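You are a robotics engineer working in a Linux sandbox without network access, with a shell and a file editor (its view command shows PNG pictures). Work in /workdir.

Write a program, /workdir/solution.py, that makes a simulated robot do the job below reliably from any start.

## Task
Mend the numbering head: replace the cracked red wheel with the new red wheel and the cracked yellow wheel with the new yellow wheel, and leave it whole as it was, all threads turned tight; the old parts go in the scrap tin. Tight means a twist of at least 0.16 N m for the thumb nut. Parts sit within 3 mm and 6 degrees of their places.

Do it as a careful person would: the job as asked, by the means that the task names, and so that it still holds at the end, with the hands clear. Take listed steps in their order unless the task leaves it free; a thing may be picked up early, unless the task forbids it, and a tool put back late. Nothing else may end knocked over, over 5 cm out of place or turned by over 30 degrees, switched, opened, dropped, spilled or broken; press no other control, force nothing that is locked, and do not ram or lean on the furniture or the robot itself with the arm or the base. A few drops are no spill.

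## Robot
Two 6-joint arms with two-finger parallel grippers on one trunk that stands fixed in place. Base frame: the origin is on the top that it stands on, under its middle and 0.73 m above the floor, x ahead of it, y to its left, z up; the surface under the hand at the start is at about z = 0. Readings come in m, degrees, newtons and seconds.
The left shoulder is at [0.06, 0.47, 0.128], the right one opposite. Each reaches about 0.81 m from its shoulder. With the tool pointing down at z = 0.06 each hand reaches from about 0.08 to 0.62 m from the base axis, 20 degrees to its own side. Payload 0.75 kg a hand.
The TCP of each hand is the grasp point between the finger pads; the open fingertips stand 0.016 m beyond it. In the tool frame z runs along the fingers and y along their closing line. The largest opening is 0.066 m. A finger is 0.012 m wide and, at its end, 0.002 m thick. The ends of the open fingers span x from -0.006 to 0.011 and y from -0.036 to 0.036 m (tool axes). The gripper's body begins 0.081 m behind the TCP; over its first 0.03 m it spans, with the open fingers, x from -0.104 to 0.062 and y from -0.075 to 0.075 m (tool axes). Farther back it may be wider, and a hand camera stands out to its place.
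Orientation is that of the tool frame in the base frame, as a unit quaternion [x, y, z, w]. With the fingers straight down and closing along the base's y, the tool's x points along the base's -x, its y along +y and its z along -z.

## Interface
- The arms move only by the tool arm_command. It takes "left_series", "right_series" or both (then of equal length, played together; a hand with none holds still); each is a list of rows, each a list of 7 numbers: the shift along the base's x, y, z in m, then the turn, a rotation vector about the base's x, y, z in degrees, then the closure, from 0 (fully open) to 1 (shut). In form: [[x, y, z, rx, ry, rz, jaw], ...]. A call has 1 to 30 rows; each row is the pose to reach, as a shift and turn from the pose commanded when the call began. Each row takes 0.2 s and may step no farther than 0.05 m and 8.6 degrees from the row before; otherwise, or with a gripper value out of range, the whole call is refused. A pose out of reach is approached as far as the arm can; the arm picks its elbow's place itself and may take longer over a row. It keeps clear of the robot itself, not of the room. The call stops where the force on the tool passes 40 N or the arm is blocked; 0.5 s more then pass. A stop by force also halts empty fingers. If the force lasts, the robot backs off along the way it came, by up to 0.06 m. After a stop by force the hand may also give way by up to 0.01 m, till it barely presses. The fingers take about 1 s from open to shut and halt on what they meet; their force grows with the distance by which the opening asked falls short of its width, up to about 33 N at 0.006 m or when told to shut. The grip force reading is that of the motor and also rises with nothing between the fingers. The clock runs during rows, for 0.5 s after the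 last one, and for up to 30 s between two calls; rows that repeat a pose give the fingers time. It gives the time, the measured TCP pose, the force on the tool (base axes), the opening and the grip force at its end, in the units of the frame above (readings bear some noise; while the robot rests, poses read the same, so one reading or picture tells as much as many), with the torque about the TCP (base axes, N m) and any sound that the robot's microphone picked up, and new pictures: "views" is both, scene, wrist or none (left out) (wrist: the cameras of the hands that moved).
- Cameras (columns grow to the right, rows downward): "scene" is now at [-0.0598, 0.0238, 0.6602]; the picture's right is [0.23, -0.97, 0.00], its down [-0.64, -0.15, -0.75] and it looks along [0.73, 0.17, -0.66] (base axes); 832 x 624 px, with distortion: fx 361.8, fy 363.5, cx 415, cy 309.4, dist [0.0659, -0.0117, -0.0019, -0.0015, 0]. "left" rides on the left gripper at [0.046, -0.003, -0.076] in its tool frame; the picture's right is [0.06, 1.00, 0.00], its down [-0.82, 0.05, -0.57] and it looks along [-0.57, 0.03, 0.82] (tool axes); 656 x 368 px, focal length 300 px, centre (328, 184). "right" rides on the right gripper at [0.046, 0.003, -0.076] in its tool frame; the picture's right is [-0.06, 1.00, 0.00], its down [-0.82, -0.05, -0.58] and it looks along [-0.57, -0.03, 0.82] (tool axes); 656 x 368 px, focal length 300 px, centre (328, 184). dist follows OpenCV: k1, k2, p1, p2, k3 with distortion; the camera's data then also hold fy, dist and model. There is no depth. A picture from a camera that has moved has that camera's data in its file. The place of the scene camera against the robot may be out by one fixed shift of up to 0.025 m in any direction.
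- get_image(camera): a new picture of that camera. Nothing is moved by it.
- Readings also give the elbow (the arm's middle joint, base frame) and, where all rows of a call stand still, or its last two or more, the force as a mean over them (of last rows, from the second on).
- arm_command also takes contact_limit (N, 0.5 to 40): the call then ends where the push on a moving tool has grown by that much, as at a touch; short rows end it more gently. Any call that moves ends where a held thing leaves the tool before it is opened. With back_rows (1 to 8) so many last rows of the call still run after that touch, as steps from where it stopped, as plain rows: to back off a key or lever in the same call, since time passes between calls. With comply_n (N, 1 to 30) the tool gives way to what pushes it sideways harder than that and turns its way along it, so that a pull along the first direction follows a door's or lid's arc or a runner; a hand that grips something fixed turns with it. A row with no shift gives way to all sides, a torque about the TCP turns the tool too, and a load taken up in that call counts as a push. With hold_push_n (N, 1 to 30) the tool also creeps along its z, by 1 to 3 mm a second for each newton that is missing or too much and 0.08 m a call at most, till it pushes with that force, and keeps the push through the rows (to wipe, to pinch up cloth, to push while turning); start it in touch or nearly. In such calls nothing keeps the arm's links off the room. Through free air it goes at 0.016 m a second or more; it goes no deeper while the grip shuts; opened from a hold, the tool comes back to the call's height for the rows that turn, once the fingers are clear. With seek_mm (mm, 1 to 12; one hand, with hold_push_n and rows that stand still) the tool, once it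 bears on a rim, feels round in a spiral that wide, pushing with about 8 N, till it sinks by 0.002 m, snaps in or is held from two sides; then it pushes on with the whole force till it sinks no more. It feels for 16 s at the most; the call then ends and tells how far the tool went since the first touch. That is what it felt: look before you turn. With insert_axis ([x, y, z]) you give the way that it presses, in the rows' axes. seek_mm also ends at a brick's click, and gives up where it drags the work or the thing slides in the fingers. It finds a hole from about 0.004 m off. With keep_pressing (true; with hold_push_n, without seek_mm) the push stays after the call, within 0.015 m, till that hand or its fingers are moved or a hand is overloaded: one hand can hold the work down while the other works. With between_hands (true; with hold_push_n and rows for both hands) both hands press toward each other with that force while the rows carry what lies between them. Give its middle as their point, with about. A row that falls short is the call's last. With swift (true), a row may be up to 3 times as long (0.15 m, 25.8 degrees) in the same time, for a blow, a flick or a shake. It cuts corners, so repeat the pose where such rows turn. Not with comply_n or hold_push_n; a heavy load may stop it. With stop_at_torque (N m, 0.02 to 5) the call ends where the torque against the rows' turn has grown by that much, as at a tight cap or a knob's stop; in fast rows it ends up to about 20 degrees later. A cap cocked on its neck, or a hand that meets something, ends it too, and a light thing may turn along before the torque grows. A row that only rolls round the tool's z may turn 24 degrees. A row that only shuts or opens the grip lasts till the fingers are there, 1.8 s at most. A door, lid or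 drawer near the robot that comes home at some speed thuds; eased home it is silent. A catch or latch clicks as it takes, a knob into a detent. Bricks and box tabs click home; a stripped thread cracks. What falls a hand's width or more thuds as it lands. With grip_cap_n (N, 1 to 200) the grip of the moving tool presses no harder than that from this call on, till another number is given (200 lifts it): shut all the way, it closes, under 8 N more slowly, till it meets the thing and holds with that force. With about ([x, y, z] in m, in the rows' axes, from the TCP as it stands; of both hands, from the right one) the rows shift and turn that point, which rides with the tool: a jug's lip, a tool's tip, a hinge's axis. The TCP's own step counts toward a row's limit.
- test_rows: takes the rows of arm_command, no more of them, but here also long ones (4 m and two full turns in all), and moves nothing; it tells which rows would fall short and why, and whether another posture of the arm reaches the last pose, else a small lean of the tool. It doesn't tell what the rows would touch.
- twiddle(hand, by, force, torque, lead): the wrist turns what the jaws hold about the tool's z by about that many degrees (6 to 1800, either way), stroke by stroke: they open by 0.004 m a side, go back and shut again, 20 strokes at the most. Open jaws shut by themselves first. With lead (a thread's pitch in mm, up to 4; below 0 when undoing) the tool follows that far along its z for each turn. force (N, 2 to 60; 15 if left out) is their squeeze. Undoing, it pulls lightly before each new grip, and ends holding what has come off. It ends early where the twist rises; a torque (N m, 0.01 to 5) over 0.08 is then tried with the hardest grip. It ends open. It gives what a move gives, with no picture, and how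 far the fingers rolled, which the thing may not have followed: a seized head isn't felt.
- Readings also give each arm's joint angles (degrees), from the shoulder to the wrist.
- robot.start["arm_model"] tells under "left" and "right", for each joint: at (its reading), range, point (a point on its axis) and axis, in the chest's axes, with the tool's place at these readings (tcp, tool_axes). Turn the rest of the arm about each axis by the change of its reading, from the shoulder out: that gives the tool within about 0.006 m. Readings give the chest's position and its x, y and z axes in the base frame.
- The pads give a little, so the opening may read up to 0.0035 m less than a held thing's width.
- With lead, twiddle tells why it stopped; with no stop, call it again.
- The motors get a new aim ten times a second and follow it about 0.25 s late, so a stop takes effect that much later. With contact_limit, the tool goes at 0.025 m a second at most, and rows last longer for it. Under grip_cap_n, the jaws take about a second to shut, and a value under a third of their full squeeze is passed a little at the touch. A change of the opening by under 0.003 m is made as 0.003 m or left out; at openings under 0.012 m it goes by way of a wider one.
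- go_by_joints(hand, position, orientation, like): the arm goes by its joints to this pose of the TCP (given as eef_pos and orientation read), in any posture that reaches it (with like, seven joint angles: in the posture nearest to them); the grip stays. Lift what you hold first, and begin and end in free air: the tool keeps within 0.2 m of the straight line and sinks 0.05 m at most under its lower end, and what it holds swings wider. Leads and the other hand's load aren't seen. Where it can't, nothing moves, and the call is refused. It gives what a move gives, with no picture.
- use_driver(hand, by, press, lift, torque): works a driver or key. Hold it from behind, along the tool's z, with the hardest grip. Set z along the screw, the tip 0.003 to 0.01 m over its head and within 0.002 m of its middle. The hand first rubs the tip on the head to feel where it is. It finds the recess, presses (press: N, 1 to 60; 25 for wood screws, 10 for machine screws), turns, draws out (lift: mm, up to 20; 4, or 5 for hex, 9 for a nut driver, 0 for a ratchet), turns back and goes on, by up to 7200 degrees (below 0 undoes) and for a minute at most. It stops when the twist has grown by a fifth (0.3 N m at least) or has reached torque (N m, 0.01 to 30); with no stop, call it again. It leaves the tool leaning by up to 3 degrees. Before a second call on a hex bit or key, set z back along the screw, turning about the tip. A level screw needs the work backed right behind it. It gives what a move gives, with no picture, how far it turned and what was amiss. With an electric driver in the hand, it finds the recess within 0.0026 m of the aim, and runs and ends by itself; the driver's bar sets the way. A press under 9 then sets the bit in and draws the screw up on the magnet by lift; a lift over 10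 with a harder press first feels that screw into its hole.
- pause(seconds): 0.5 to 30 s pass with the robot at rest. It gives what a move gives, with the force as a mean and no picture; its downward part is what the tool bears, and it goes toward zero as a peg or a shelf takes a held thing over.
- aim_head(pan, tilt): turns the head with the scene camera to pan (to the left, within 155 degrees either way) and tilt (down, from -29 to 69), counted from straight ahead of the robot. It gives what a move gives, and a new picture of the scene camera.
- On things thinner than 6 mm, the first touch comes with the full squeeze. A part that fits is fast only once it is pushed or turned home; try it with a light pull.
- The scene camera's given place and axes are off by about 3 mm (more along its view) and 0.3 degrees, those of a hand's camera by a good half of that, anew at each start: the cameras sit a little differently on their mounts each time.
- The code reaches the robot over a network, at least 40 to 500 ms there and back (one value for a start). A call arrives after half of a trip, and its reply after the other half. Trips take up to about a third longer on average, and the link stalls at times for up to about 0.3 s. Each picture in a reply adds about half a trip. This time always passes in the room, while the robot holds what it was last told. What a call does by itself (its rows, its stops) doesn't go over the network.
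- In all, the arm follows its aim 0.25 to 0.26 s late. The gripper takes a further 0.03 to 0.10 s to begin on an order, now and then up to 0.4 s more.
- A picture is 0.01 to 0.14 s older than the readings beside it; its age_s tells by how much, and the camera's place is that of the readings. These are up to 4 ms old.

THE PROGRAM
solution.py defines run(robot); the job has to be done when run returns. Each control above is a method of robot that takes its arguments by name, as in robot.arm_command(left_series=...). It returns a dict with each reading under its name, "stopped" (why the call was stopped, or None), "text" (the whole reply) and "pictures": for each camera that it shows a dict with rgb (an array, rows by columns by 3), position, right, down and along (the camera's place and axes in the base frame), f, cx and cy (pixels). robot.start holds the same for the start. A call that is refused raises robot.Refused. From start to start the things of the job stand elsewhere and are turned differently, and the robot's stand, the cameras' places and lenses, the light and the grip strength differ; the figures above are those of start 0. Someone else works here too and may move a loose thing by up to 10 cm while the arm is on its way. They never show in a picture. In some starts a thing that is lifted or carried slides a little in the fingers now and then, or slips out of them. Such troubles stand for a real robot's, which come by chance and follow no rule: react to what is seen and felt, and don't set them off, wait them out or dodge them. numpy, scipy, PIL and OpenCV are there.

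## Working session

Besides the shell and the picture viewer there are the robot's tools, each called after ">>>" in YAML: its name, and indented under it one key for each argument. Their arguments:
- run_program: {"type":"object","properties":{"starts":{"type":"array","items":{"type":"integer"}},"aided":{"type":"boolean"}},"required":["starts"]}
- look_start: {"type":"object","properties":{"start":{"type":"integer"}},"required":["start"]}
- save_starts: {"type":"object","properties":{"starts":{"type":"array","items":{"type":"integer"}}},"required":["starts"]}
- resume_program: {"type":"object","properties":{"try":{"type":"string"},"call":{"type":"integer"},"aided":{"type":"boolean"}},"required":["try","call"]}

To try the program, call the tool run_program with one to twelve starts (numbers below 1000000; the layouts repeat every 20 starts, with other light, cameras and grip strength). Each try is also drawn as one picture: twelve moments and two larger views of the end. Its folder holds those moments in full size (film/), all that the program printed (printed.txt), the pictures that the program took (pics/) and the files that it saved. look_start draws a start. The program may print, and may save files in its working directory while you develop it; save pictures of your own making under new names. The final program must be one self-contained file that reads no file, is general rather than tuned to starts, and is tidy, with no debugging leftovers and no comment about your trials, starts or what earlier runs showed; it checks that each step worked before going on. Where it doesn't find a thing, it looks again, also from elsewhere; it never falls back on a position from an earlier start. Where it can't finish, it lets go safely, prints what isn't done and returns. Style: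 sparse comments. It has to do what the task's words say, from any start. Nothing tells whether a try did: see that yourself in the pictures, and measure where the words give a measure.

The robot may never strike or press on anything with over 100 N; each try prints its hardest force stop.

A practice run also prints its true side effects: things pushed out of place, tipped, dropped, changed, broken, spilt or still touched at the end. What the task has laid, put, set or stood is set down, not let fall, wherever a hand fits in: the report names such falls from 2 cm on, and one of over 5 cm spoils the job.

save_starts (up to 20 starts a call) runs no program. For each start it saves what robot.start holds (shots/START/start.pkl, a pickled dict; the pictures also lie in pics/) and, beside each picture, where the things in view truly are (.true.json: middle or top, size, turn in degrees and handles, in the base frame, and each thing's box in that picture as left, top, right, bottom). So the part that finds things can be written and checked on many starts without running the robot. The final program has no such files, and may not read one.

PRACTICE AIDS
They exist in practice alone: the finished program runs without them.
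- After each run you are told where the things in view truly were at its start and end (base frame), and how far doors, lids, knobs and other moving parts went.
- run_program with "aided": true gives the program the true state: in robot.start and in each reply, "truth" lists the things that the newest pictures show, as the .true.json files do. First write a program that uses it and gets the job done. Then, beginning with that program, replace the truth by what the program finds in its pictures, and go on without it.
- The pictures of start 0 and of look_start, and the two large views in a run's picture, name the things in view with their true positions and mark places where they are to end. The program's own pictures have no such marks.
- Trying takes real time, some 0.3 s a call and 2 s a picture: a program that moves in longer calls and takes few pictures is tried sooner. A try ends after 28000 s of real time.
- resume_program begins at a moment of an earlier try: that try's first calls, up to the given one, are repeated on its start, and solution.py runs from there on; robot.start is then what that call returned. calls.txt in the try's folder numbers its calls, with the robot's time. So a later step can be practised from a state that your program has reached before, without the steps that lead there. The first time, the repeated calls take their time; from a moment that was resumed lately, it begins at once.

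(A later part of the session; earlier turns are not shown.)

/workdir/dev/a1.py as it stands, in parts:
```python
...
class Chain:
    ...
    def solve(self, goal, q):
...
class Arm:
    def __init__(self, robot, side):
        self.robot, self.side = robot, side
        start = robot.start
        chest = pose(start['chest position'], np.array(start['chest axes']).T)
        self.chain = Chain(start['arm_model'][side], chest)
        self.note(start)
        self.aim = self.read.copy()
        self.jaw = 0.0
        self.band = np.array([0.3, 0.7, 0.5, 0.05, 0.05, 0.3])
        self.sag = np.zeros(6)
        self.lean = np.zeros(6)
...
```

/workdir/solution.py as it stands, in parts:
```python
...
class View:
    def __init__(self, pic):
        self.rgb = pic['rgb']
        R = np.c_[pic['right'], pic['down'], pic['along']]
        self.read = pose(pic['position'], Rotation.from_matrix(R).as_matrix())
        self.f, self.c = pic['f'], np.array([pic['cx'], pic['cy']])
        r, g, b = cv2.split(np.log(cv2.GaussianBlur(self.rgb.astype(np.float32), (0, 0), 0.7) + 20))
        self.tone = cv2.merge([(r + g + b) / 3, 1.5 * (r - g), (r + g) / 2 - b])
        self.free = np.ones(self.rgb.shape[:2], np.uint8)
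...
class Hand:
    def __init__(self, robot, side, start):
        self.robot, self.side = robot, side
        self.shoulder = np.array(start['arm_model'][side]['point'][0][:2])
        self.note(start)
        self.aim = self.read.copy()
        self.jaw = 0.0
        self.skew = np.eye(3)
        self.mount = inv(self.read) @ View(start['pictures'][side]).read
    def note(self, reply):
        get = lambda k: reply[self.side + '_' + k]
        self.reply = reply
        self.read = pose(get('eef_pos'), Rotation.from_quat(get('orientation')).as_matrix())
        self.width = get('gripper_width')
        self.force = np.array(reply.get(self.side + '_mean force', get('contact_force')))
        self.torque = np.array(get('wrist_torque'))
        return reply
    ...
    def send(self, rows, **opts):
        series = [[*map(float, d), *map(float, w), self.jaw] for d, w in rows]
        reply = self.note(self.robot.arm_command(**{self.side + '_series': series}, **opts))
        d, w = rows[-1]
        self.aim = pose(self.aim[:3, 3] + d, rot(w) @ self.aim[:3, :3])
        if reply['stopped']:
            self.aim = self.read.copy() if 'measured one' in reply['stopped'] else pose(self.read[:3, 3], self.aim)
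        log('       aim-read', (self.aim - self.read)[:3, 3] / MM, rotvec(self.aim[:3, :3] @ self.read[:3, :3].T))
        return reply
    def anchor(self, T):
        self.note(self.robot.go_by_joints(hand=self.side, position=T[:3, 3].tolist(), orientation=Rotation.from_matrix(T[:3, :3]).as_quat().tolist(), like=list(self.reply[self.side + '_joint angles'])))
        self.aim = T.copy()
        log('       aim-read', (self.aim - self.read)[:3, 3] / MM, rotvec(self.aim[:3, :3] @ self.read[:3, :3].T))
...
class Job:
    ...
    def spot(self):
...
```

```bash
mkdir -p /workdir/src && cd /workdir && cat > src/a_geom.py <<'E'
"""Mends the numbering head: strips it, scraps the cracked wheels and builds it up with the new ones."""
import math
from functools import cached_property

import cv2
import numpy as np
from scipy.optimize import least_squares
from scipy.spatial import ConvexHull
from scipy.spatial.transform import Rotation

MM = 0.001
DOWN = np.diag([-1.0, 1.0, -1.0])


class Trouble(Exception):
    """A step did not work out; the job puts things straight and tries it again."""


# Poses are 4 x 4 matrices, angles are in degrees.

def rot(v):
    return Rotation.from_rotvec(v, degrees=True).as_matrix()


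def rotvec(R):
    return Rotation.from_matrix(R[:3, :3]).as_rotvec(degrees=True)


def pose(p=(0, 0, 0), R=None):
    T = np.eye(4)
    T[:3, 3] = p
    if R is not None:
        T[:3, :3] = R[:3, :3]
    return T


def inv(T):
    return pose(-T[:3, :3].T @ T[:3, 3], T[:3, :3].T)


def apply(T, X):
    return np.asarray(X, float) @ T[:3, :3].T + T[:3, 3]


def yawed(a, p=(0, 0, 0)):
    return pose(p, rot([0, 0, a]))


def down(yaw, p=(0, 0, 0)):
    return yawed(yaw, p) @ pose(R=DOWN)


def up(d):
    return pose([0, 0, d])


def wrap(a, period=360):
    return (a + period / 2) % period - period / 2


def heading(T):
    return math.degrees(math.atan2(T[1, 0] - T[0, 1], T[0, 0] + T[1, 1]))


def lean(T):
    return math.degrees(math.acos(min(1.0, abs(T[2, 2]))))


def levelled(T, pivot=(0, 0, 0)):
    return yawed(heading(T), apply(T, pivot)) @ pose(-np.asarray(pivot))


def apart(A, B):
    return float(np.linalg.norm(A[:2, 3] - B[:2, 3]))


def circle(r, z, n=24, x=0.0, phase=0.0):
    a = np.radians(phase + np.arange(n) * 360 / n)
    return np.c_[x + r * np.cos(a), r * np.sin(a), np.full(n, z)]


class Solid:
    """A convex body, given by its corners in mm."""

    def __init__(self, points):
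        self.points = P = np.asarray(points, float) * MM
        hull = ConvexHull(P)
        self.planes = np.unique(hull.equations.round(9), axis=0)
        rows = []
        for i, tri in enumerate(hull.simplices):
            for k, j in enumerate(hull.neighbors[i]):
                n1, n2 = hull.equations[i, :3], hull.equations[j, :3]
                if j > i and n1 @ n2 < 0.9999:
                    a, b = np.delete(tri, k)
                    rows.append([P[a], P[b], n1, n2])
        self.a, self.b, self.n1, self.n2 = np.array(rows).transpose(1, 0, 2)
        self.sharp = (self.n1 * self.n2).sum(1) < math.cos(math.radians(50))

    def edges(self, eye):
        f1 = (self.n1 * (eye - self.a)).sum(1) > 0
        f2 = (self.n2 * (eye - self.a)).sum(1) > 0
        seen = (f1 != f2) | (f1 & self.sharp)
        return self.a[seen], self.b[seen]

    def hides(self, X, eye):
        n, d = self.planes[:, :3], self.planes[:, 3] + 0.05 * MM
        u, v = X @ n.T + d, (eye - X) @ n.T
        t = -u / np.where(np.abs(v) < 1e-12, 1e-12, v)
        return np.where(v < 0, t, 0).max(1).clip(0) < np.where(v >= 0, t, 1).min(1)


def lathe(profile, n=24, x=0.0, phase=0.0):
    return Solid(np.vstack([circle(r, z, n, x, phase) for r, z in profile]))


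def disc(r, z, x=0.0):
    return Solid(np.vstack([circle(r, z, 20, x), [[x, 0, z - 0.05]]]))


def box(x0, x1, y, z0, z1, r=0.0):
    bevel = r * np.array([(1, 0, 0), (0, 1, 0), (0, 0, 1), (.71, .71, 0), (.71, 0, .71), (0, .71, .71)])
    corner = np.array([x1 - x0, 2 * y, z1 - z0]) / 2 - r + bevel
    points = np.vstack([corner * [i, j, k] for i in (-1, 1) for j in (-1, 1) for k in (-1, 1)])
    return Solid(np.unique(points, axis=0) + [(x0 + x1) / 2, 0, (z0 + z1) / 2])


# The head's design in mm, z along the shaft and x toward the guide pin. Its scale is measured.

PITCH = 14.0
SHAFT_TOP = 107.1
FRAME = [box(-58.9, 58.9, 42.3, 0, 20, 2), box(-23.6, 40.1, 23, 20, 30),
         lathe([(3.06, 30), (3.06, 97.9), (1.75, 100.2)], 12, x=31.1),
         lathe([(4, 30), (4, 105), (3, SHAFT_TOP)], 12)]


def wheel(z=0.0):
    return [lathe([(22, z), (22, z + 11.55)], 10, phase=18),
            lathe([(10.14, z + 11.55), (10.14, z + 13.6)]), disc(4.1, z + 13.7)]


def plate(z=0.0):
    return [box(-23.6, 40.1, 23, z, z + 10), disc(4.5, z + 10.1), disc(3.6, z + 10.1, 31.1)]


def nut(z=0.0):
    return [lathe([(13.44, z + 4.3), (13.44, z + 15), (13, z + 16)]),
            lathe([(8, z), (8, z + 4.3)]), disc(3.9, z + 16.1)]
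E
cat > src/b_vision.py <<'E'


class View:
    """A picture with its camera. Its tone holds log brightness, redness and yellowness."""

    def __init__(self, pic):
        self.rgb, self.f, self.c = pic['rgb'], pic['f'], np.array([pic['cx'], pic['cy']])
        if pic.get('dist') is not None:
            lens, plain = (np.array([[self.f, 0, self.c[0]], [0, fy, self.c[1]], [0, 0, 1]])
                           for fy in (pic['fy'], self.f))
            self.rgb = cv2.undistort(self.rgb, lens, np.array(pic['dist']), None, plain)
        axes = np.c_[pic['right'], pic['down'], pic['along']]
        self.T = pose(pic['position'], Rotation.from_matrix(axes).as_matrix())
        r, g, b = cv2.split(np.log(cv2.GaussianBlur(self.rgb.astype(np.float32), (0, 0), 0.7) + 20))
        self.tone = cv2.merge([(r + g + b) / 3, 1.5 * (r - g), (r + g) / 2 - b])
        self.free = np.ones(self.rgb.shape[:2], np.uint8)

    def project(self, Xc):
        return self.f * Xc[..., :2] / np.maximum(Xc[..., 2:], 1e-3) + self.c

    def pixels(self, X):
        return self.project(apply(inv(self.T), X))

    def is_free(self, uv):
        h, w = self.free.shape
        u, v = np.moveaxis(np.round(uv).astype(int), -1, 0)
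        inside = (u > 2) & (u < w - 3) & (v > 2) & (v < h - 3)
        return inside & (self.free[v.clip(0, h - 1), u.clip(0, w - 1)] > 0)

    def cover(self, polygon):
        mask = cv2.fillPoly(np.zeros_like(self.free), [np.round(polygon).astype(np.int32)], 1)
        self.free = self.free & (1 - cv2.dilate(mask, np.ones((9, 9), np.uint8)))

    def median_tone(self, X):
        uv = self.pixels(X)
        uv = uv[self.is_free(uv)]
        return np.median(sample(self.tone, uv), 0) if len(uv) else np.zeros(3)

    @cached_property
    def grain(self):
        """Each pixel's edge direction, as a vector at twice its angle, about 1 long on a clear edge."""
        gx, gy = (cv2.Sobel(self.tone, cv2.CV_32F, *order) / 8 for order in ((1, 0), (0, 1)))
        xx, yy, xy = (gx * gx).sum(2), (gy * gy).sum(2), (gx * gy).sum(2)
        return cv2.GaussianBlur(np.dstack([xx - yy, 2 * xy]) / (xx + yy + 0.03 ** 2)[..., None], (0, 0), 1.0)


def sample(img, uv):
    flat = uv.astype(np.float32).reshape(uv.shape[0], -1, 2)
    out = cv2.remap(img, flat[..., 0], flat[..., 1], cv2.INTER_LINEAR, borderMode=cv2.BORDER_REPLICATE)
    return out.reshape(uv.shape[:-1] + img.shape[2:])


def outline(view, solids, W, s, gap=3.0):
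    """Points on the visible edges of the solids at pose W and scale s, with their pixels and normals."""
    T = inv(view.T) @ W
    eye = inv(T)[:3, 3] / s
    a, b = (np.vstack(ends) for ends in zip(*(solid.edges(eye) for solid in solids)))
    length = np.linalg.norm(view.project(apply(T, a * s)) - view.project(apply(T, b * s)), axis=1).clip(0, 600)
    run = np.cumsum(length)
    marks = np.arange(gap / 2, run[-1], gap)
    e = np.searchsorted(run, marks)
    D = (b - a)[e]
    X = b[e] - D * ((run[e] - marks) / length[e])[:, None]
    seen = ~np.any([solid.hides(X, eye) for solid in solids], 0)
    X, D = X[seen] * s, D[seen]
    uv = view.project(apply(T, X))
    t = view.project(apply(T, X + 1e-3 * D)) - uv
    t /= np.linalg.norm(t, axis=1, keepdims=True) + 1e-12
    return X, uv, np.c_[-t[:, 1], t[:, 0]]


def edge_peaks(view, uv, n, reach):
    d = np.arange(-reach - 1, reach + 1.1, 0.5)
    line = uv[:, None] + d[:, None] * n[:, None]
    side = 1.5 * np.c_[n[:, 1], -n[:, 0]][:, None]
    p = sum(sample(view.tone, line + k * side) for k in (-1, 0, 1)) / 3
    g = np.linalg.norm(p[:, 2:] - p[:, :-2], axis=2)
    lo, mid, hi = g[:, :-2], g[:, 1:-1], g[:, 2:]
    peak = (mid >= lo) & (mid > hi)
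    at = d[2:-2] + 0.25 * (lo - hi) / np.minimum(lo - 2 * mid + hi, -1e-6) * peak
    return at, peak * mid ** 2 / (mid ** 2 + 0.05 ** 2)


def fit(view, solids, W, s, sd=(0.01, 3.0), reaches=(6, 3), pivot=(0, 0, 0)):
    """Draws the solids onto the picture's edges. sd: how far the pivot may shift and the body turn.

    Returns the pose and the share of the outline that lies on an edge."""
    T = T0 = inv(view.T) @ W @ pose(pivot)
    prior = np.diag(1 / np.r_[np.broadcast_to(sd[0], 3), np.radians(np.broadcast_to(sd[1], 3))] ** 2)
    for reach in reaches:
        X, uv, n = outline(view, solids, W, s)
        free = view.is_free(uv)
        if free.sum() < 20:
            return W, 0.0
        X, uv, n = X[free] - pivot, uv[free], n[free]
        at, strength = edge_peaks(view, uv, n, reach)
        for sigma in np.geomspace(reach / 2, max(reach / 5, 0.7), 6):
            Xc = apply(T, X)
            off = at - ((view.project(Xc) - uv) * n).sum(1)[:, None]
            w = strength * np.exp(-0.5 * (off / sigma) ** 2)
            w /= w.sum(1, keepdims=True) + 0.15
            g = np.c_[n, -(n * Xc[:, :2]).sum(1) / Xc[:, 2]] * (view.f / Xc[:, 2:]) @ T[:3, :3]
            J = np.c_[g, np.cross(X, g)]
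            D = inv(T0) @ T
            k = 0.15 / sigma ** 2
            step = np.linalg.solve(k * (J.T * w.sum(1)) @ J + prior,
                                   k * J.T @ (w * off).sum(1) - prior @ np.r_[D[:3, 3], np.radians(rotvec(D))])
            T = T @ pose(step[:3], rot(np.degrees(step[3:])))
        W = view.T @ T @ inv(pose(pivot))
    return W, float(w.sum(1).mean())


def search(view, solids, W, s, radius, turns=(0,), paint=None, count=1):
    """Slides the solids about W in its plane; returns the best places as (score, pose).

    paint: a picture that is 1 where the colour is right, and the points that should show that colour."""
    step = 1.5 * abs((inv(view.T) @ W)[2, 3]) / view.f
    step = max(step, radius / 250)
    half = math.ceil(radius / step)
    K = np.array([[view.f, 0, view.c[0]], [0, view.f, view.c[1]], [0, 0, 1]]) @ inv(view.T)[:3]

    def sweep(img, point):
        H = K @ np.c_[[step, 0, 0, 0], [0, step, 0, 0], np.r_[point - [half * step, half * step, 0], 1]]
        return cv2.warpPerspective(img, H, (2 * half + 1,) * 2, flags=cv2.INTER_LINEAR | cv2.WARP_INVERSE_MAP)

    grain = np.dstack([view.grain * view.free[..., None], view.free]).astype(np.float32)
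    maps = []
    for turn in turns:
        X, _, n = outline(view, solids, W @ yawed(turn), s)
        some = np.unique(np.linspace(0, len(X) - 1, 90).astype(int)) if len(X) else []
        total, seen = np.zeros((2, 2 * half + 1, 2 * half + 1), np.float32)
        for point, (c, d) in zip(apply(W @ yawed(turn), X[some]), n[some]):
            g = sweep(grain, point)
            total += g[..., 0] * np.float32(c * c - d * d) + g[..., 1] * np.float32(2 * c * d)
            seen += g[..., 2]
        score = total / np.maximum(seen, 0.5 * len(some) + 1)
        if paint is not None:
            score *= np.mean([sweep(paint[0], point) for point in apply(W @ yawed(turn), paint[1])], 0)
        maps.append(score)
    score, turn = np.max(maps, 0), np.argmax(maps, 0)
    found = []
    for _ in range(count):
        j, i = np.unravel_index(score.argmax(), score.shape)
        found.append((float(score[j, i]), pose([(i - half) * step, (j - half) * step, 0]) @ W @ yawed(turns[turn[j, i]])))
        cv2.circle(score, (int(i), int(j)), math.ceil(0.02 / step), -1, -1)
    return found
E
cat > src/c_hand.py <<'E'


FINGER = np.array([[12.8, 13.1, -8.7], [8.0, 0.55, 17.1], [-2.2, 0.3, 16.0], [-17.6, 4.5, -28.7]]) * MM
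TIP = 0.016
SPAN = 0.066


class Hand:
    """One arm. read is the pose it reports, aim the one it was last sent, T the reading less its known tilt."""

    def __init__(self, robot, side):
        self.robot, self.side = robot, side
        model = robot.start['arm_model'][side]
        shoulder, elbow, wrist = np.array(model['point'])[[1, 3, 5]]
        self.shoulder = shoulder + robot.start['chest position']
        self.arm = np.linalg.norm(elbow - shoulder) + np.linalg.norm(wrist - elbow) - 0.010
        self.length = np.linalg.norm(model['tcp'] - wrist)
        self.note(robot.start)
        self.aim = self.read.copy()
        self.jaw = 0.0
        self.skew = np.eye(3)
        self.mount = inv(self.read) @ View(robot.start['pictures'][side]).T
        self.parked = self.calibrated = False

    def note(self, reply):
        mine = {key[len(self.side) + 1:]: value for key, value in reply.items() if key.startswith(self.side)}
        self.read = pose(mine['eef_pos'], Rotation.from_quat(mine['orientation']).as_matrix())
        self.width, self.joints = mine['gripper_width'], list(mine['joint angles'])
        self.force = np.array(mine.get('mean force', mine['contact_force']))
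        self.torque = np.array(mine['wrist_torque'])
        return reply

    def bearing(self, T):
        return math.degrees(math.atan2(T[1, 3] - self.shoulder[1], T[0, 3] - self.shoulder[0]))

    def twist(self, T):
        """The wrist's roll at a pose."""
        return wrap(heading(T[:3, :3] @ DOWN) - self.bearing(T))

    def lack(self, T):
        """How far a pose lies out of reach."""
        return np.linalg.norm(T[:3, 3] - self.length * T[:3, 2] - self.shoulder) - self.arm

    def within_reach(self, T):
        """The pose, leaned outward as little as the arm's reach allows."""
        nod = rot(rot([0, 0, self.bearing(T)]) @ [0, -0.5, 0])
        for _ in range(70):
            if self.lack(T) > 0:
                T = pose(T[:3, 3], nod @ T[:3, :3])
        return T

    @property
    def error(self):
        Z = rot([0, 0, self.bearing(self.read)])
        return Z @ self.skew @ Z.T

    @property
    def T(self):
        return pose(self.read[:3, 3], self.error @ self.read[:3, :3])

    def level(self, upright, trust=1.0):
        """Learns the tilt of the readings from the seen axis of something that stands upright."""
        Z = rot([0, 0, self.bearing(self.read)])
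        self.skew = Z.T @ rot(trust * np.degrees(np.cross(upright, [0, 0, 1]))) @ self.error @ Z

    def off(self, goal):
        goal = self.within_reach(pose(goal[:3, 3], self.error.T @ goal[:3, :3]))
        return goal[:3, 3] - self.read[:3, 3], rotvec(goal[:3, :3] @ self.read[:3, :3].T)

    def shift(self, d=(0, 0, 0), w=(0, 0, 0), step=0.03, turn=8.0, rest=0, **options):
        """Moves the aim; returns why the move was stopped, if it was."""
        d, w = np.array(d, float), np.array(w, float)
        n = math.ceil(max(np.linalg.norm(d) / step, np.linalg.norm(w) / turn, 1e-6))
        if n + rest > 30:
            return (self.shift(d / 2, w / 2, step, turn, **options)
                    or self.shift(d / 2, w / 2, step, turn, rest, **options))
        rows = [np.r_[d * k / n, w * k / n, self.jaw].tolist() for k in [*range(1, n + 1), *[n] * rest]]
        stop = self.note(self.robot.arm_command(**{self.side + '_series': rows}, **options))['stopped']
        self.aim = pose(self.aim[:3, 3] + d, rot(w) @ self.aim[:3, :3])
        if stop:
            self.aim = pose(self.read[:3, 3], self.read if 'measured one' in stop else self.aim)
        log('       aim-read', (self.aim - self.read)[:3, 3] / MM, rotvec(self.aim[:3, :3] @ self.read[:3, :3].T))
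        return stop

    def anchor(self):
        """Sends the arm to where it reads, so that its aim is known and it can roll on the spot."""
        self.aim = self.read.copy()
        self.note(self.robot.go_by_joints(hand=self.side, position=self.aim[:3, 3].tolist(), like=self.joints,
                                          orientation=Rotation.from_matrix(self.aim[:3, :3]).as_quat().tolist()))

    def roll(self, by, turn=23.0, **options):
        return self.shift(w=-by * self.aim[:3, 2], turn=turn, **options)

    def rise(self, z):
        for _ in range(4):
            if self.read[2, 3] < z - 0.008:
                self.shift([0, 0, z + 0.008 - self.read[2, 3]])

    def spread(self, width):
        """Sets the opening for the moves that follow."""
        self.jaw = float(np.clip(1 - width / SPAN, 0, 1))

    def open(self, width):
        self.spread(width)
        self.shift()
        if self.width < min(width, SPAN) - 0.003:
            self.shift(rest=1)

    def shut(self, force):
        self.jaw = 1.0
        self.shift(rest=1, grip_cap_n=force)

    def go(self, goal, step=0.04):
        by = self.twist(goal) - self.twist(self.T) + self.bearing(goal) - self.bearing(self.T)
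        spare = 8 * max(apart(goal, self.T) / step, 4)
        if abs(by) > spare:
            self.roll(np.clip(by, -165 - self.twist(self.T), 165 - self.twist(self.T)))
        return self.shift(*self.off(goal), step=step)

    def settle(self, goal, tol=0.0012, ztol=0.002, wtol=1.5, tries=5):
        """Corrects the aim by the readings until the hand is at the goal."""
        stuck = 0
        for _ in range(tries):
            d, w = self.off(goal)
            if np.hypot(*d[:2]) < tol and abs(d[2]) < ztol and np.linalg.norm(w) < wtol:
                break
            z = self.read[2, 3]
            self.shift(0.85 * d + [0, 0, 0.1 * d[2] + 0.002 * stuck * np.sign(d[2])], 0.85 * w, step=0.025)
            stuck = abs(d[2]) > ztol and (self.read[2, 3] - z) / d[2] < 0.2

    def fingers(self, view, mount):
        return [view.project(apply(inv(mount), (FINGER + [0, self.width / 2, 0]) * [1, sign, 1])) for sign in (-1, 1)]

    def look(self):
        view = View(self.robot.get_image(camera=self.side)['pictures'][self.side])
        view.T = self.T @ self.mount
        for (c, a, b, d), x in zip(self.fingers(view, self.mount), (-50, 700)):
            view.cover([(x, c[1] - 5), c, a, b, d, b + 4 * (d - b), (x, 900)])
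        return view

    def calibrate(self):
        """Finds the camera's true place on the hand from the outline of the fingers."""
        view = self.look()

        def marks(x):
            out = []
            for line in self.fingers(view, pose(x) @ self.mount):
                for a, b, n in zip(line, line[1:], (25, 8, 30)):
                    t = (b - a) / np.linalg.norm(b - a)
                    out += [[*(a + (b - a) * k), -t[1], t[0]] for k in np.linspace(0.15, 0.85, n)]
            return np.array(out)

        def miss(x):
            return (((marks(x) - m)[:, :2] * m[:, 2:]).sum(1) - at[best]) * strength[best]

        shift = np.zeros(3)
        for reach in (16, 8, 4, 2):
            m = marks(shift)
            at, strength = edge_peaks(view, m[:, :2], m[:, 2:], reach)
            best = np.arange(len(m)), (strength * np.exp(-0.5 * (at / reach) ** 2)).argmax(1)
            shift = least_squares(miss, shift, loss='cauchy', f_scale=reach / 4, x_scale=MM).x
        log('mount', self.side, shift / MM, np.median(np.abs(miss(shift))))
        self.mount = pose(shift) @ self.mount
        self.calibrated = True
E
cat > src/z_log.py <<'E'


import pickle, time, traceback, os
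np.set_printoptions(precision=2, suppress=True, linewidth=220)
_LOG = open('log.txt', 'a')
_N = {'call': 0, 'truth': None}
def log(*a):
    print(*[round(float(x), 3) if isinstance(x, (float, np.floating)) else x for x in a], file=_LOG, flush=True)
def show(T):
    return None if T is None else [round(float(v), 1) for v in (*T[:3, 3] * 1000, *np.degrees(T[:2, 2]), heading(T if T[2, 2] > 0 else T[:3, :3] @ DOWN))]
def tell(*names):
    if _N['truth']: log('TRUTH', [(t['name'], t['centre'], t['yaw'], t['tilt']) for t in _N['truth'] if t['name'] in names and 'tilt' in t])
class Spy:
    def __init__(self, robot):
        self.r = robot; self.start = robot.start; self.Refused = robot.Refused; _N['truth'] = robot.start.get('truth')
    def __getattr__(self, name):
        f = getattr(self.r, name)
        def call(**kw):
            _N['call'] += 1
            try:
                r = f(**kw)
            except self.Refused as e:
                log('  #%d REFUSED' % _N['call'], name, str(e)[:300]); raise
            if r.get('truth') is not None and r.get('pictures'): _N['truth'] = r['truth']
            if 't' in r and name != 'get_image':
                for side in ('left', 'right'):
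                    rows = kw.get(side + '_series')
                    if rows or kw.get('hand') == side:
                        R = Rotation.from_quat(r[side + '_orientation']).as_matrix()
                        z = R[:, 2]
                        log('  #%d %.0f' % (_N['call'], r['t']), side[0].upper(), ('%dr' % len(rows), np.r_[np.array(rows[-1][:3]) * 1000, rows[-1][3:6]].round(1).tolist()) if rows else name,
                            '> p', (np.array(r[side + '_eef_pos']) * 1000).round(1).tolist(), 'z', np.degrees(z[:2]).round(1).tolist(), 'y%.1f' % heading(R @ DOWN), 'F', np.round(r.get(side + '_mean force', r[side + '_contact_force']), 1).tolist(), 'T%.2f' % r[side + '_wrist_torque'][2],
                            'w%.1f/%.0f' % (r[side + '_gripper_width'] * 1000, r[side + '_gripper_force']), rows and {k: v for k, v in kw.items() if 'series' not in k} or '', r['stopped'] or '',
                            {k: v for k, v in r.items() if not k.startswith(('left_', 'right_', 'chest', 'head', 'text', 'truth', 'pictures', 'left joints', 'right joints', 'stopped')) and k != 't'} or '')
            for p in (r.get('pictures') or {}).values(): p['n'] = _N['call']
            return r
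        return call
_View = View.__init__
def _view(self, pic):
    _View(self, pic); self.n = pic.get('n', 0); self.pic = {k: v for k, v in pic.items() if k != 'rgb'}; self.raw = pic['rgb']; self.truth = _N['truth']
View.__init__ = _view
def keep(view, **meta):
    os.makedirs('v', exist_ok=True)
    f = 'v/%04d' % view.n
    if not os.path.exists(f + '.png'): cv2.imwrite(f + '.png', view.raw[..., ::-1])
    with open(f + '.pkl', 'ab') as o: pickle.dump(dict(meta, pic=view.pic, T=view.T, truth=view.truth, free=cv2.imencode('.png', view.free)[1]), o)
def trace(view, name, solids, W, s, q, **meta):
    uv = outline(view, solids, W, s)[1]
    keep(view, name=name, W=W, s=s, q=q, uv=uv[view.is_free(uv)].astype(np.float32), **meta)
    log('  see', view.n, name, 'q%.2f' % q, show(W))
_run = run
def run(robot):
    t0, c0 = time.time(), time.process_time()
    try:
        _run(Spy(robot))
    except Exception:
        log(traceback.format_exc()); print(traceback.format_exc()[-300:])
    log('REAL', time.time() - t0, 'CPU', time.process_time() - c0, time.strftime('%X'))
E
cat > dev/x3.py <<'E'


def run(robot):
    L, R = Hand(robot, 'left'), Hand(robot, 'right')
    for h in (L, R): h.go(down(0, [0.28, h.shoulder[1], 0.27]))
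    v = View(robot.aim_head(pan=0, tilt=55)['pictures']['scene']); keep(v, name='scene')
    t = {x['name']: x for x in list(robot.start['truth']) + list(_N['truth']) if 'tilt' in x}
    pickle.dump(t, open('truth.pkl', 'wb'))
    z0 = t['white wheel']['foot_top_z'][0] - 0.029
    P = lambda n, h=0: np.array([*t[n]['centre'][:2], z0 + h])
    yaw = t['end plate']['yaw']
    def shot(h, name):
        keep(h.look(), name=name, hand=h.T, width=h.width, mount=h.mount)
    L.calibrate(); L.anchor()
    b = L.bearing(pose(P('thumb nut')))
    L.go(down(b + 20, P('thumb nut', 0.2))); shot(L, 'head far')
    L.calibrate()
    L.settle(down(b + 20, P('thumb nut', 0.16)), 0.004, 0.005, 3, 2); shot(L, 'head a')
    L.roll(-180); shot(L, 'head b')
    L.rise(z0 + 0.17)
    for n in ('red wheel', 'yellow wheel'):
        L.go(down(yaw + 180, P(n, 0.17))); shot(L, n + ' top')
        y = yaw + (90 if n[0] == 'r' else 180)
        if n[0] == 'y' or abs(apply(inv(yawed(yaw, P('thumb nut'))), P(n))[0]) > 0.0:
            L.go(down(y, P(n, 0.17)) @ pose([0.09, 0, 0]))
            L.go(down(y, P(n, 0.075)) @ pose([0.09, 0, 0])); shot(L, n + ' side')
        if n[0] == 'y':
            L.go(down(y, P(n, 0.065))); shot(L, n + ' near')
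        L.rise(z0 + 0.17)
    R.anchor(); R.calibrate()
    R.go(down(yaw + 180, P('scrap tin', 0.17))); shot(R, 'tin a')
    R.go(down(yaw + 180, P('scrap tin', 0.12)) @ pose([0.02, -0.05, 0])); shot(R, 'tin b')
    R.go(down(yaw + 90, P('scrap tin', 0.15)) @ pose([0.0, 0, 0])); shot(R, 'tin c')
E
cat src/a_geom.py src/b_vision.py src/c_hand.py dev/x3.py src/z_log.py > solution.py; cd /tmp && python3 -c "exec(open('/workdir/solution.py').read())"
```

```text
(no output)
```

>>> run_program:
  starts: [2,3,6,12,13,15]
  aided: true

```text
start 2: the program ran to its end; ended at 42 s after 32 calls; force stops 0; side effects: none; picture: runs/013_start2/film.png
truly, at the start (base frame, m): white wheel middle [0.325, 0.067, 0.04], turned -85.0 degrees; red wheel middle [0.299, 0.217, 0.012], turned -121.0 degrees; blue wheel middle [0.325, 0.067, 0.065], turned -85.0 degrees; yellow wheel middle [0.304, 0.402, 0.011], turned -169.0 degrees; end plate middle [0.326, 0.06, 0.089], turned -85.0 degrees; thumb nut middle [0.325, 0.067, 0.102], turned -85.0 degrees; cracked red wheel middle [0.325, 0.067, 0.053], turned -85.0 degrees; cracked yellow wheel middle [0.325, 0.067, 0.078], turned -85.0 degrees; scrap tin top [0.397, -0.126, 0.01], turned -85.0 degrees; numbering press knob middle [0.356, -0.628, 0.069], turned to -0.0 degrees (shut 0.0, open 18.0); service block middle [0.325, 0.067, 0.055], turned -85.0 degrees; postage printer print key middle [0.603, -0.395, 0.124], slid to -0.0 (shut 0.0, open 0.003); grey baize board middle [0.325, 0.067, 0.0], turned -85.0 degrees; numbering press middle [0.36, -0.627, 0.037], turned -85.0 degrees; postage printer middle [0.615, -0.394, 0.057], turned -85.0 degrees; sleeve heat sealer bar middle [0.564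, 0.314, 0.091], turned to -0.0 degrees (shut 0.0, open 24.0)
truly, at the end (base frame, m): white wheel middle [0.325, 0.067, 0.04], turned -85.0 degrees; red wheel middle [0.299, 0.217, 0.012], turned -121.0 degrees; blue wheel middle [0.325, 0.067, 0.065], turned -85.0 degrees; yellow wheel middle [0.304, 0.402, 0.011], turned -169.0 degrees; end plate middle [0.326, 0.06, 0.089], turned -85.0 degrees; thumb nut middle [0.325, 0.067, 0.102], turned -85.0 degrees; cracked red wheel middle [0.325, 0.067, 0.053], turned -85.0 degrees; cracked yellow wheel middle [0.325, 0.067, 0.078], turned -85.0 degrees; scrap tin top [0.397, -0.126, 0.01], turned -85.0 degrees; library seal press lever middle [0.249, 0.529, 0.127], turned to -0.0 degrees (shut 0.0, open 26.0); library seal press seal die middle [0.276, 0.53, 0.053], slid to -0.0 (shut 0.0, open 0.016); library seal press middle [0.276, 0.53, 0.044], turned -88.0 degrees; numbering press knob middle [0.356, -0.628, 0.069], turned to -0.0 degrees (shut 0.0, open 18.0); sleeve heat sealer bar middle [0.564, 0.314, 0.091], turned to -0.0 degrees (shut 0.0, open 24.0); sleeve heat sealer middle [0.553, 0.313, 0.032], turned -85.0 degrees; numbering press middle [0.36, -0.627, 0.037], turned -85.0 degrees
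truly, parts that move: numbering press knob turns from 0 (shut) to 18 (open) degrees: -0 at the start, -0 to -0 on the way, -0 at the end; postage printer print key slides from 0 (shut) to 3 (open) mm: -0 at the start, -0 to -0 on the way, -0 at the end; sleeve heat sealer bar turns from 0 (shut) to 24 (open) degrees: -0 at the start, -0 to -0 on the way, -0 at the end; library seal press lever turns from 0 (shut) to 26 (open) degrees: -0 at the start, -0 to -0 on the way, -0 at the end; library seal press seal die slides from 0 (shut) to 16 (open) mm: -0 at the start, -0 to -0 on the way, -0 at the end; coin counting bank zero key slides from 0 (shut) to 3 (open) mm: -0 at the start, -0 to -0 on the way, -0 at the end; hole punch lever turns from 0 (shut) to 20 (open) degrees: -0 at the start, -0 to -0 on the way, -0 at the end
", line 488, in run
    R.go(down(yaw + 180, P('scrap tin', 0.17))); shot(R, 'tin a')
                         ~^^^^^^^^^^^^^^^^^^^
  File "solution.py", line 467, in <lambda>
    P = lambda n, h=0: np.array([*t[n]['centre'][:2], z0 + h])
                                  ~^^^
KeyError: 'scrap tin'

start 3: the program ran to its end; ended at 45 s after 39 calls; force stops 0; side effects: none; picture: runs/013_start3/film.png
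truly, at the start (base frame, m): white wheel middle [0.325, -0.016, 0.041], turned -97.0 degrees; red wheel middle [0.346, 0.096, 0.012], turned -132.0 degrees; blue wheel middle [0.325, -0.016, 0.067], turned -97.0 degrees; yellow wheel middle [0.41, 0.283, 0.012], turned 18.0 degrees; end plate middle [0.324, -0.024, 0.092], turned -97.0 degrees; thumb nut middle [0.325, -0.016, 0.104], turned -97.0 degrees; cracked red wheel middle [0.325, -0.016, 0.054], turned -97.0 degrees; cracked yellow wheel middle [0.325, -0.016, 0.08], turned -97.0 degrees; scrap tin top [0.354, -0.223, 0.01], turned -97.0 degrees; scrap tin middle [0.354, -0.223, 0.017], turned -97.0 degrees; service block middle [0.325, -0.016, 0.057], turned -97.0 degrees; grey baize board middle [0.325, -0.016, 0.0], turned -97.0 degrees; leaflet middle [0.565, -0.18, 0.133], turned -98.0 degrees; sleeve heat sealer bar middle [0.61, 0.176, 0.091], turned to -0.0 degrees (shut 0.0, open 24.0); sleeve heat sealer middle [0.599, 0.177, 0.032], turned -97.0 degrees; library seal press lever middle [0.33, 0.442, 0.127], turned to -0.0 degrees (shut 0.0, open 26.0)
truly, at the end (base frame, m): white wheel middle [0.325, -0.016, 0.041], turned -97.0 degrees; red wheel middle [0.346, 0.096, 0.012], turned -132.0 degrees; blue wheel middle [0.325, -0.016, 0.067], turned -97.0 degrees; yellow wheel middle [0.41, 0.283, 0.012], turned 18.0 degrees; end plate middle [0.324, -0.024, 0.092], turned -97.0 degrees; thumb nut middle [0.325, -0.016, 0.104], turned -97.0 degrees; cracked red wheel middle [0.325, -0.016, 0.054], turned -97.0 degrees; cracked yellow wheel middle [0.325, -0.016, 0.08], turned -97.0 degrees; scrap tin top [0.354, -0.223, 0.01], turned -97.0 degrees; scrap tin middle [0.354, -0.223, 0.017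], turned -97.0 degrees; library seal press lever middle [0.33, 0.442, 0.127], turned to -0.0 degrees (shut 0.0, open 26.0); library seal press seal die middle [0.357, 0.438, 0.053], slid to -0.0 (shut 0.0, open 0.016); leaflet middle [0.565, -0.18, 0.133], turned -98.0 degrees; library seal press middle [0.357, 0.438, 0.044], turned -97.0 degrees; sleeve heat sealer bar middle [0.61, 0.176, 0.091], turned to -0.0 degrees (shut 0.0, open 24.0); service block middle [0.325, -0.016, 0.057], turned -97.0 degrees
truly, parts that move: sleeve heat sealer bar turns from 0 (shut) to 24 (open) degrees: -0 at the start, -0 to -0 on the way, -0 at the end; library seal press lever turns from 0 (shut) to 26 (open) degrees: -0 at the start, -0 to -0 on the way, -0 at the end; library seal press seal die slides from 0 (shut) to 16 (open) mm: -0 at the start, -0 to -0 on the way, -0 at the end; postage printer print key slides from 0 (shut) to 3 (open) mm: -0 at the start, -0 to -0 on the way, -0 at the end; coin counting bank zero key slides from 0 (shut) to 3 (open) mm: -0 at the start, -0 to -0 on the way, -0 at the end; hole punch lever turns from 0 (shut) to 20 (open) degrees: -0 at the start, -0 to -0 on the way, -0 at the end

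start 6: the program ran to its end; ended at 32 s after 33 calls; force stops 0; side effects: none; picture: runs/013_start6/film.png
truly, at the start (base frame, m): white wheel middle [0.354, 0.194, 0.042], turned -91.0 degrees; red wheel middle [0.366, 0.329, 0.014], turned 49.0 degrees; blue wheel middle [0.354, 0.194, 0.068], turned -91.0 degrees; yellow wheel middle [0.358, 0.442, 0.014], turned 65.0 degrees; end plate middle [0.354, 0.187, 0.093], turned -91.0 degrees; thumb nut middle [0.354, 0.194, 0.106], turned -91.0 degrees; cracked red wheel middle [0.354, 0.194, 0.055], turned -91.0 degrees; cracked yellow wheel middle [0.354, 0.194, 0.081], turned -91.0 degrees; scrap tin top [0.406, -0.006, 0.011], turned -91.0 degrees; numbering press knob middle [0.312, -0.5, 0.07], turned to -0.0 degrees (shut 0.0, open 18.0); numbering press middle [0.316, -0.5, 0.038], turned -91.0 degrees; postage printer print key middle [0.582, -0.295, 0.125], slid to -0.0 (shut 0.0, open 0.003); postcard bundle middle [0.614, -0.52, 0.05], turned -110.0 degrees; postcard bundle middle [0.603, -0.51, 0.028], turned -84.0 degrees; postcard bundle middle [0.608, -0.515, 0.006], turned -101.0 degrees; sleeve heat sealer bar middle [0.617, 0.415, 0.091], turned to -0.0 degrees (shut 0.0, open 24.0)
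truly, at the end (base frame, m): white wheel middle [0.354, 0.194, 0.042], turned -91.0 degrees; red wheel middle [0.366, 0.329, 0.014], turned 49.0 degrees; blue wheel middle [0.354, 0.194, 0.068], turned -91.0 degrees; yellow wheel middle [0.358, 0.442, 0.014], turned 65.0 degrees; end plate middle [0.354, 0.187, 0.093], turned -91.0 degrees; thumb nut middle [0.354, 0.194, 0.106], turned -91.0 degrees; cracked red wheel middle [0.354, 0.194, 0.055], turned -91.0 degrees; cracked yellow wheel middle [0.354, 0.194, 0.081], turned -91.0 degrees; scrap tin top [0.406, -0.006, 0.011], turned -91.0 degrees; numbering press knob middle [0.312, -0.5, 0.07], turned to -0.0 degrees (shut 0.0, open 18.0); library seal press lever middle [0.311, 0.65, 0.128], turned to -0.0 degrees (shut 0.0, open 26.0); library seal press seal die middle [0.338, 0.649, 0.054], slid to -0.0 (shut 0.0, open 0.016); library seal press middle [0.338, 0.649, 0.045], turned -91.0 degrees; numbering press middle [0.316, -0.5, 0.038], turned -91.0 degrees; sleeve heat sealer bar middle [0.617, 0.415, 0.091], turned to -0.0 degrees (shut 0.0, open 24.0); service block middle [0.354, 0.194, 0.058], turned -91.0 degrees
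truly, parts that move: numbering press knob turns from 0 (shut) to 18 (open) degrees: -0 at the start, -0 to -0 on the way, -0 at the end; postage printer print key slides from 0 (shut) to 3 (open) mm: -0 at the start, -0 to -0 on the way, -0 at the end; sleeve heat sealer bar turns from 0 (shut) to 24 (open) degrees: -0 at the start, -0 to -0 on the way, -0 at the end; library seal press lever turns from 0 (shut) to 26 (open) degrees: -0 at the start, -0 to -0 on the way, -0 at the end; library seal press seal die slides from 0 (shut) to 16 (open) mm: -0 at the start, -0 to -0 on the way, -0 at the end
", line 488, in run
    R.go(down(yaw + 180, P('scrap tin', 0.17))); shot(R, 'tin a')
                         ~^^^^^^^^^^^^^^^^^^^
  File "solution.py", line 467, in <lambda>
    P = lambda n, h=0: np.array([*t[n]['centre'][:2], z0 + h])
                                  ~^^^
KeyError: 'scrap tin'

start 12: the program ran to its end; ended at 42 s after 41 calls; force stops 0; side effects: none; picture: runs/013_start12/film.png
truly, at the start (base frame, m): white wheel middle [0.336, 0.127, 0.046], turned -92.0 degrees; red wheel middle [0.364, 0.254, 0.016], turned -92.0 degrees; blue wheel middle [0.336, 0.127, 0.074], turned -92.0 degrees; yellow wheel middle [0.368, 0.46, 0.013], turned -14.0 degrees; end plate middle [0.336, 0.119, 0.1], turned -92.0 degrees; thumb nut middle [0.336, 0.127, 0.113], turned -92.0 degrees; cracked red wheel middle [0.336, 0.127, 0.06], turned -92.0 degrees; cracked yellow wheel middle [0.336, 0.127, 0.088], turned -92.0 degrees; scrap tin top [0.382, -0.071, 0.014], turned -92.0 degrees; scrap tin middle [0.382, -0.071, 0.021], turned -92.0 degrees; sleeve heat sealer bar middle [0.605, 0.34, 0.094], turned to -0.0 degrees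 (shut 0.0, open 24.0); leaflet middle [0.584, -0.034, 0.134], turned -92.0 degrees; sleeve heat sealer middle [0.594, 0.341, 0.036], turned -92.0 degrees; library seal press lever middle [0.305, 0.584, 0.13], turned to -0.0 degrees (shut 0.0, open 26.0); service block middle [0.336, 0.127, 0.063], turned -92.0 degrees; grey baize board middle [0.336, 0.127, 0.003], turned -92.0 degrees
truly, at the end (base frame, m): white wheel middle [0.336, 0.127, 0.046], turned -92.0 degrees; red wheel middle [0.364, 0.254, 0.016], turned -92.0 degrees; blue wheel middle [0.336, 0.127, 0.074], turned -92.0 degrees; yellow wheel middle [0.368, 0.46, 0.013], turned -14.0 degrees; end plate middle [0.336, 0.119, 0.1], turned -92.0 degrees; thumb nut middle [0.336, 0.127, 0.113], turned -92.0 degrees; cracked red wheel middle [0.336, 0.127, 0.06], turned -92.0 degrees; cracked yellow wheel middle [0.336, 0.127, 0.088], turned -92.0 degrees; scrap tin top [0.382, -0.071, 0.014], turned -92.0 degrees; scrap tin middle [0.382, -0.071, 0.021], turned -92.0 degrees; library seal press lever middle [0.305, 0.584, 0.13], turned to -0.0 degrees (shut 0.0, open 26.0); library seal press seal die middle [0.332, 0.583, 0.056], slid to -0.0 (shut 0.0, open 0.016); leaflet middle [0.584, -0.034, 0.134], turned -92.0 degrees; library seal press middle [0.332, 0.583, 0.048], turned -92.0 degrees; service block middle [0.336, 0.127, 0.063], turned -92.0 degrees; grey baize board middle [0.336, 0.127, 0.003], turned -92.0 degrees
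truly, parts that move: sleeve heat sealer bar turns from 0 (shut) to 24 (open) degrees: -0 at the start, -0 to -0 on the way, -0 at the end; library seal press lever turns from 0 (shut) to 26 (open) degrees: -0 at the start, -0 to -0 on the way, -0 at the end; library seal press seal die slides from 0 (shut) to 16 (open) mm: -0 at the start, -0 to -0 on the way, -0 at the end; postage printer print key slides from 0 (shut) to 3 (open) mm: -0 at the start, -0 to -0 on the way, -0 at the end; coin counting bank zero key slides from 0 (shut) to 3 (open) mm: -0 at the start, -0 to -0 on the way, -0 at the end; hole punch lever turns from 0 (shut) to 20 (open) degrees: -0 at the start, -0 to -0 on the way, -0 at the end; numbering press knob turns from 0 (shut) to 18 (open) degrees: -0 at the start, -0 to -0 on the way, -0 at the end

start 13: the program ran to its end; ended at 57 s after 41 calls; force stops 0; side effects: none; picture: runs/013_start13/film.png
truly, at the start (base frame, m): white wheel middle [0.317, 0.157, 0.042], turned -88.0 degrees; red wheel middle [0.393, 0.311, 0.014], turned -150.0 degrees; blue wheel middle [0.317, 0.157, 0.069], turned -88.0 degrees; yellow wheel middle [0.357, 0.49, 0.011], turned 141.0 degrees; end plate middle [0.317, 0.15, 0.093], turned -88.0 degrees; thumb nut middle [0.317, 0.157, 0.106], turned -88.0 degrees; cracked red wheel middle [0.317, 0.157, 0.055], turned -88.0 degrees; cracked yellow wheel middle [0.317, 0.157, 0.082], turned -88.0 degrees; scrap tin top [0.376, -0.035, 0.011], turned -88.0 degrees; scrap tin middle [0.376, -0.035, 0.018], turned -88.0 degrees; service block middle [0.317, 0.157, 0.058], turned -88.0 degrees; grey baize board middle [0.317, 0.157, 0.002], turned -88.0 degrees; leaflet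 middle [0.563, 0.024, 0.121], turned -88.0 degrees; sleeve heat sealer bar middle [0.568, 0.392, 0.093], turned to -0.0 degrees (shut 0.0, open 24.0); library seal press lever middle [0.249, 0.61, 0.129], turned to -0.0 degrees (shut 0.0, open 26.0); sleeve heat sealer middle [0.557, 0.392, 0.034], turned -88.0 degrees
truly, at the end (base frame, m): white wheel middle [0.317, 0.157, 0.042], turned -88.0 degrees; red wheel middle [0.393, 0.311, 0.014], turned -150.0 degrees; blue wheel middle [0.317, 0.157, 0.069], turned -88.0 degrees; yellow wheel middle [0.357, 0.49, 0.011], turned 141.0 degrees; end plate middle [0.317, 0.15, 0.093], turned -88.0 degrees; thumb nut middle [0.317, 0.157, 0.106], turned -88.0 degrees; cracked red wheel middle [0.317, 0.157, 0.055], turned -88.0 degrees; cracked yellow wheel middle [0.317, 0.157, 0.082], turned -88.0 degrees; scrap tin top [0.376, -0.035, 0.011], turned -88.0 degrees; scrap tin middle [0.376, -0.035, 0.018], turned -88.0 degrees; library seal press lever middle [0.249, 0.61, 0.129], turned to -0.0 degrees (shut 0.0, open 26.0); library seal press seal die middle [0.276, 0.611, 0.055], slid to -0.0 (shut 0.0, open 0.016); leaflet middle [0.563, 0.024, 0.121], turned -88.0 degrees; library seal press middle [0.276, 0.611, 0.046], turned -88.0 degrees; service block middle [0.317, 0.157, 0.058], turned -88.0 degrees; sleeve heat sealer bar middle [0.568, 0.392, 0.093], turned to -0.0 degrees (shut 0.0, open 24.0)
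truly, parts that move: sleeve heat sealer bar turns from 0 (shut) to 24 (open) degrees: -0 at the start, -0 to -0 on the way, -0 at the end; library seal press lever turns from 0 (shut) to 26 (open) degrees: -0 at the start, -0 to -0 on the way, -0 at the end; library seal press seal die slides from 0 (shut) to 16 (open) mm: -0 at the start, -0 to -0 on the way, -0 at the end; numbering press knob turns from 0 (shut) to 18 (open) degrees: -0 at the start, -0 to -0 on the way, -0 at the end; coin counting bank zero key slides from 0 (shut) to 3 (open) mm: -0 at the start, -0 to -0 on the way, -0 at the end; postage printer print key slides from 0 (shut) to 3 (open) mm: -0 at the start, -0 to -0 on the way, -0 at the end

start 15: the program ran to its end; ended at 33 s after 33 calls; force stops 0; side effects: none; picture: runs/013_start15/film.png
truly, at the start (base frame, m): white wheel middle [0.317, 0.171, 0.036], turned -89.0 degrees; red wheel middle [0.373, 0.278, 0.008], turned 26.0 degrees; blue wheel middle [0.317, 0.171, 0.063], turned -89.0 degrees; yellow wheel middle [0.437, 0.427, 0.008], turned -167.0 degrees; end plate middle [0.317, 0.163, 0.087], turned -89.0 degrees; thumb nut middle [0.317, 0.171, 0.1], turned -89.0 degrees; cracked red wheel middle [0.317, 0.171, 0.049], turned -89.0 degrees; cracked yellow wheel middle [0.317, 0.171, 0.076], turned -89.0 degrees; scrap tin top [0.371, -0.028, 0.006], turned -89.0 degrees; numbering press knob middle [0.297, -0.525, 0.065], turned to -0.0 degrees (shut 0.0, open 18.0); numbering press middle [0.3, -0.525, 0.033], turned -89.0 degrees; postage printer print key middle [0.56, -0.311, 0.12], slid to -0.0 (shut 0.0, open 0.003); postcard bundle middle [0.599, -0.535, 0.045], turned -108.0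 degrees; postcard bundle middle [0.588, -0.525, 0.023], turned -82.0 degrees; postcard bundle middle [0.593, -0.53, 0.001], turned -99.0 degrees; postage printer middle [0.572, -0.311, 0.053], turned -89.0 degrees
truly, at the end (base frame, m): white wheel middle [0.317, 0.171, 0.036], turned -89.0 degrees; red wheel middle [0.373, 0.278, 0.008], turned 26.0 degrees; blue wheel middle [0.317, 0.171, 0.063], turned -89.0 degrees; yellow wheel middle [0.437, 0.427, 0.008], turned -167.0 degrees; end plate middle [0.317, 0.163, 0.087], turned -89.0 degrees; thumb nut middle [0.317, 0.171, 0.1], turned -89.0 degrees; cracked red wheel middle [0.317, 0.171, 0.049], turned -89.0 degrees; cracked yellow wheel middle [0.317, 0.171, 0.076], turned -89.0 degrees; scrap tin top [0.371, -0.028, 0.006], turned -89.0 degrees; sleeve heat sealer bar middle [0.573, 0.399, 0.086], turned to -0.0 degrees (shut 0.0, open 24.0); sleeve heat sealer middle [0.562, 0.399, 0.028], turned -89.0 degrees; numbering press knob middle [0.297, -0.525, 0.065], turned to -0.0 degrees (shut 0.0, open 18.0); library seal press lever middle [0.259, 0.625, 0.123], turned to -0.0 degrees (shut 0.0, open 26.0); numbering press middle [0.3, -0.525, 0.033], turned -89.0 degrees; library seal press seal die middle [0.287, 0.625, 0.049], slid to -0.0 (shut 0.0, open 0.016); coin counting bank zero key middle [0.497, 0.683, 0.07], slid to -0.0 (shut 0.0, open 0.003)
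truly, parts that move: numbering press knob turns from 0 (shut) to 18 (open) degrees: -0 at the start, -0 to -0 on the way, -0 at the end; postage printer print key slides from 0 (shut) to 3 (open) mm: -0 at the start, -0 to -0 on the way, -0 at the end; library seal press lever turns from 0 (shut) to 26 (open) degrees: -0 at the start, -0 to -0 on the way, -0 at the end; library seal press seal die slides from 0 (shut) to 16 (open) mm: -0 at the start, -0 to -0 on the way, -0 at the end; sleeve heat sealer bar turns from 0 (shut) to 24 (open) degrees: -0 at the start, -0 to -0 on the way, -0 at the end; coin counting bank zero key slides from 0 (shut) to 3 (open) mm: -0 at the start, -0 to -0 on the way, -0 at the end
", line 488, in run
    R.go(down(yaw + 180, P('scrap tin', 0.17))); shot(R, 'tin a')
                         ~^^^^^^^^^^^^^^^^^^^
  File "solution.py", line 467, in <lambda>
    P = lambda n, h=0: np.array([*t[n]['centre'][:2], z0 + h])
                                  ~^^^
KeyError: 'scrap tin'
```

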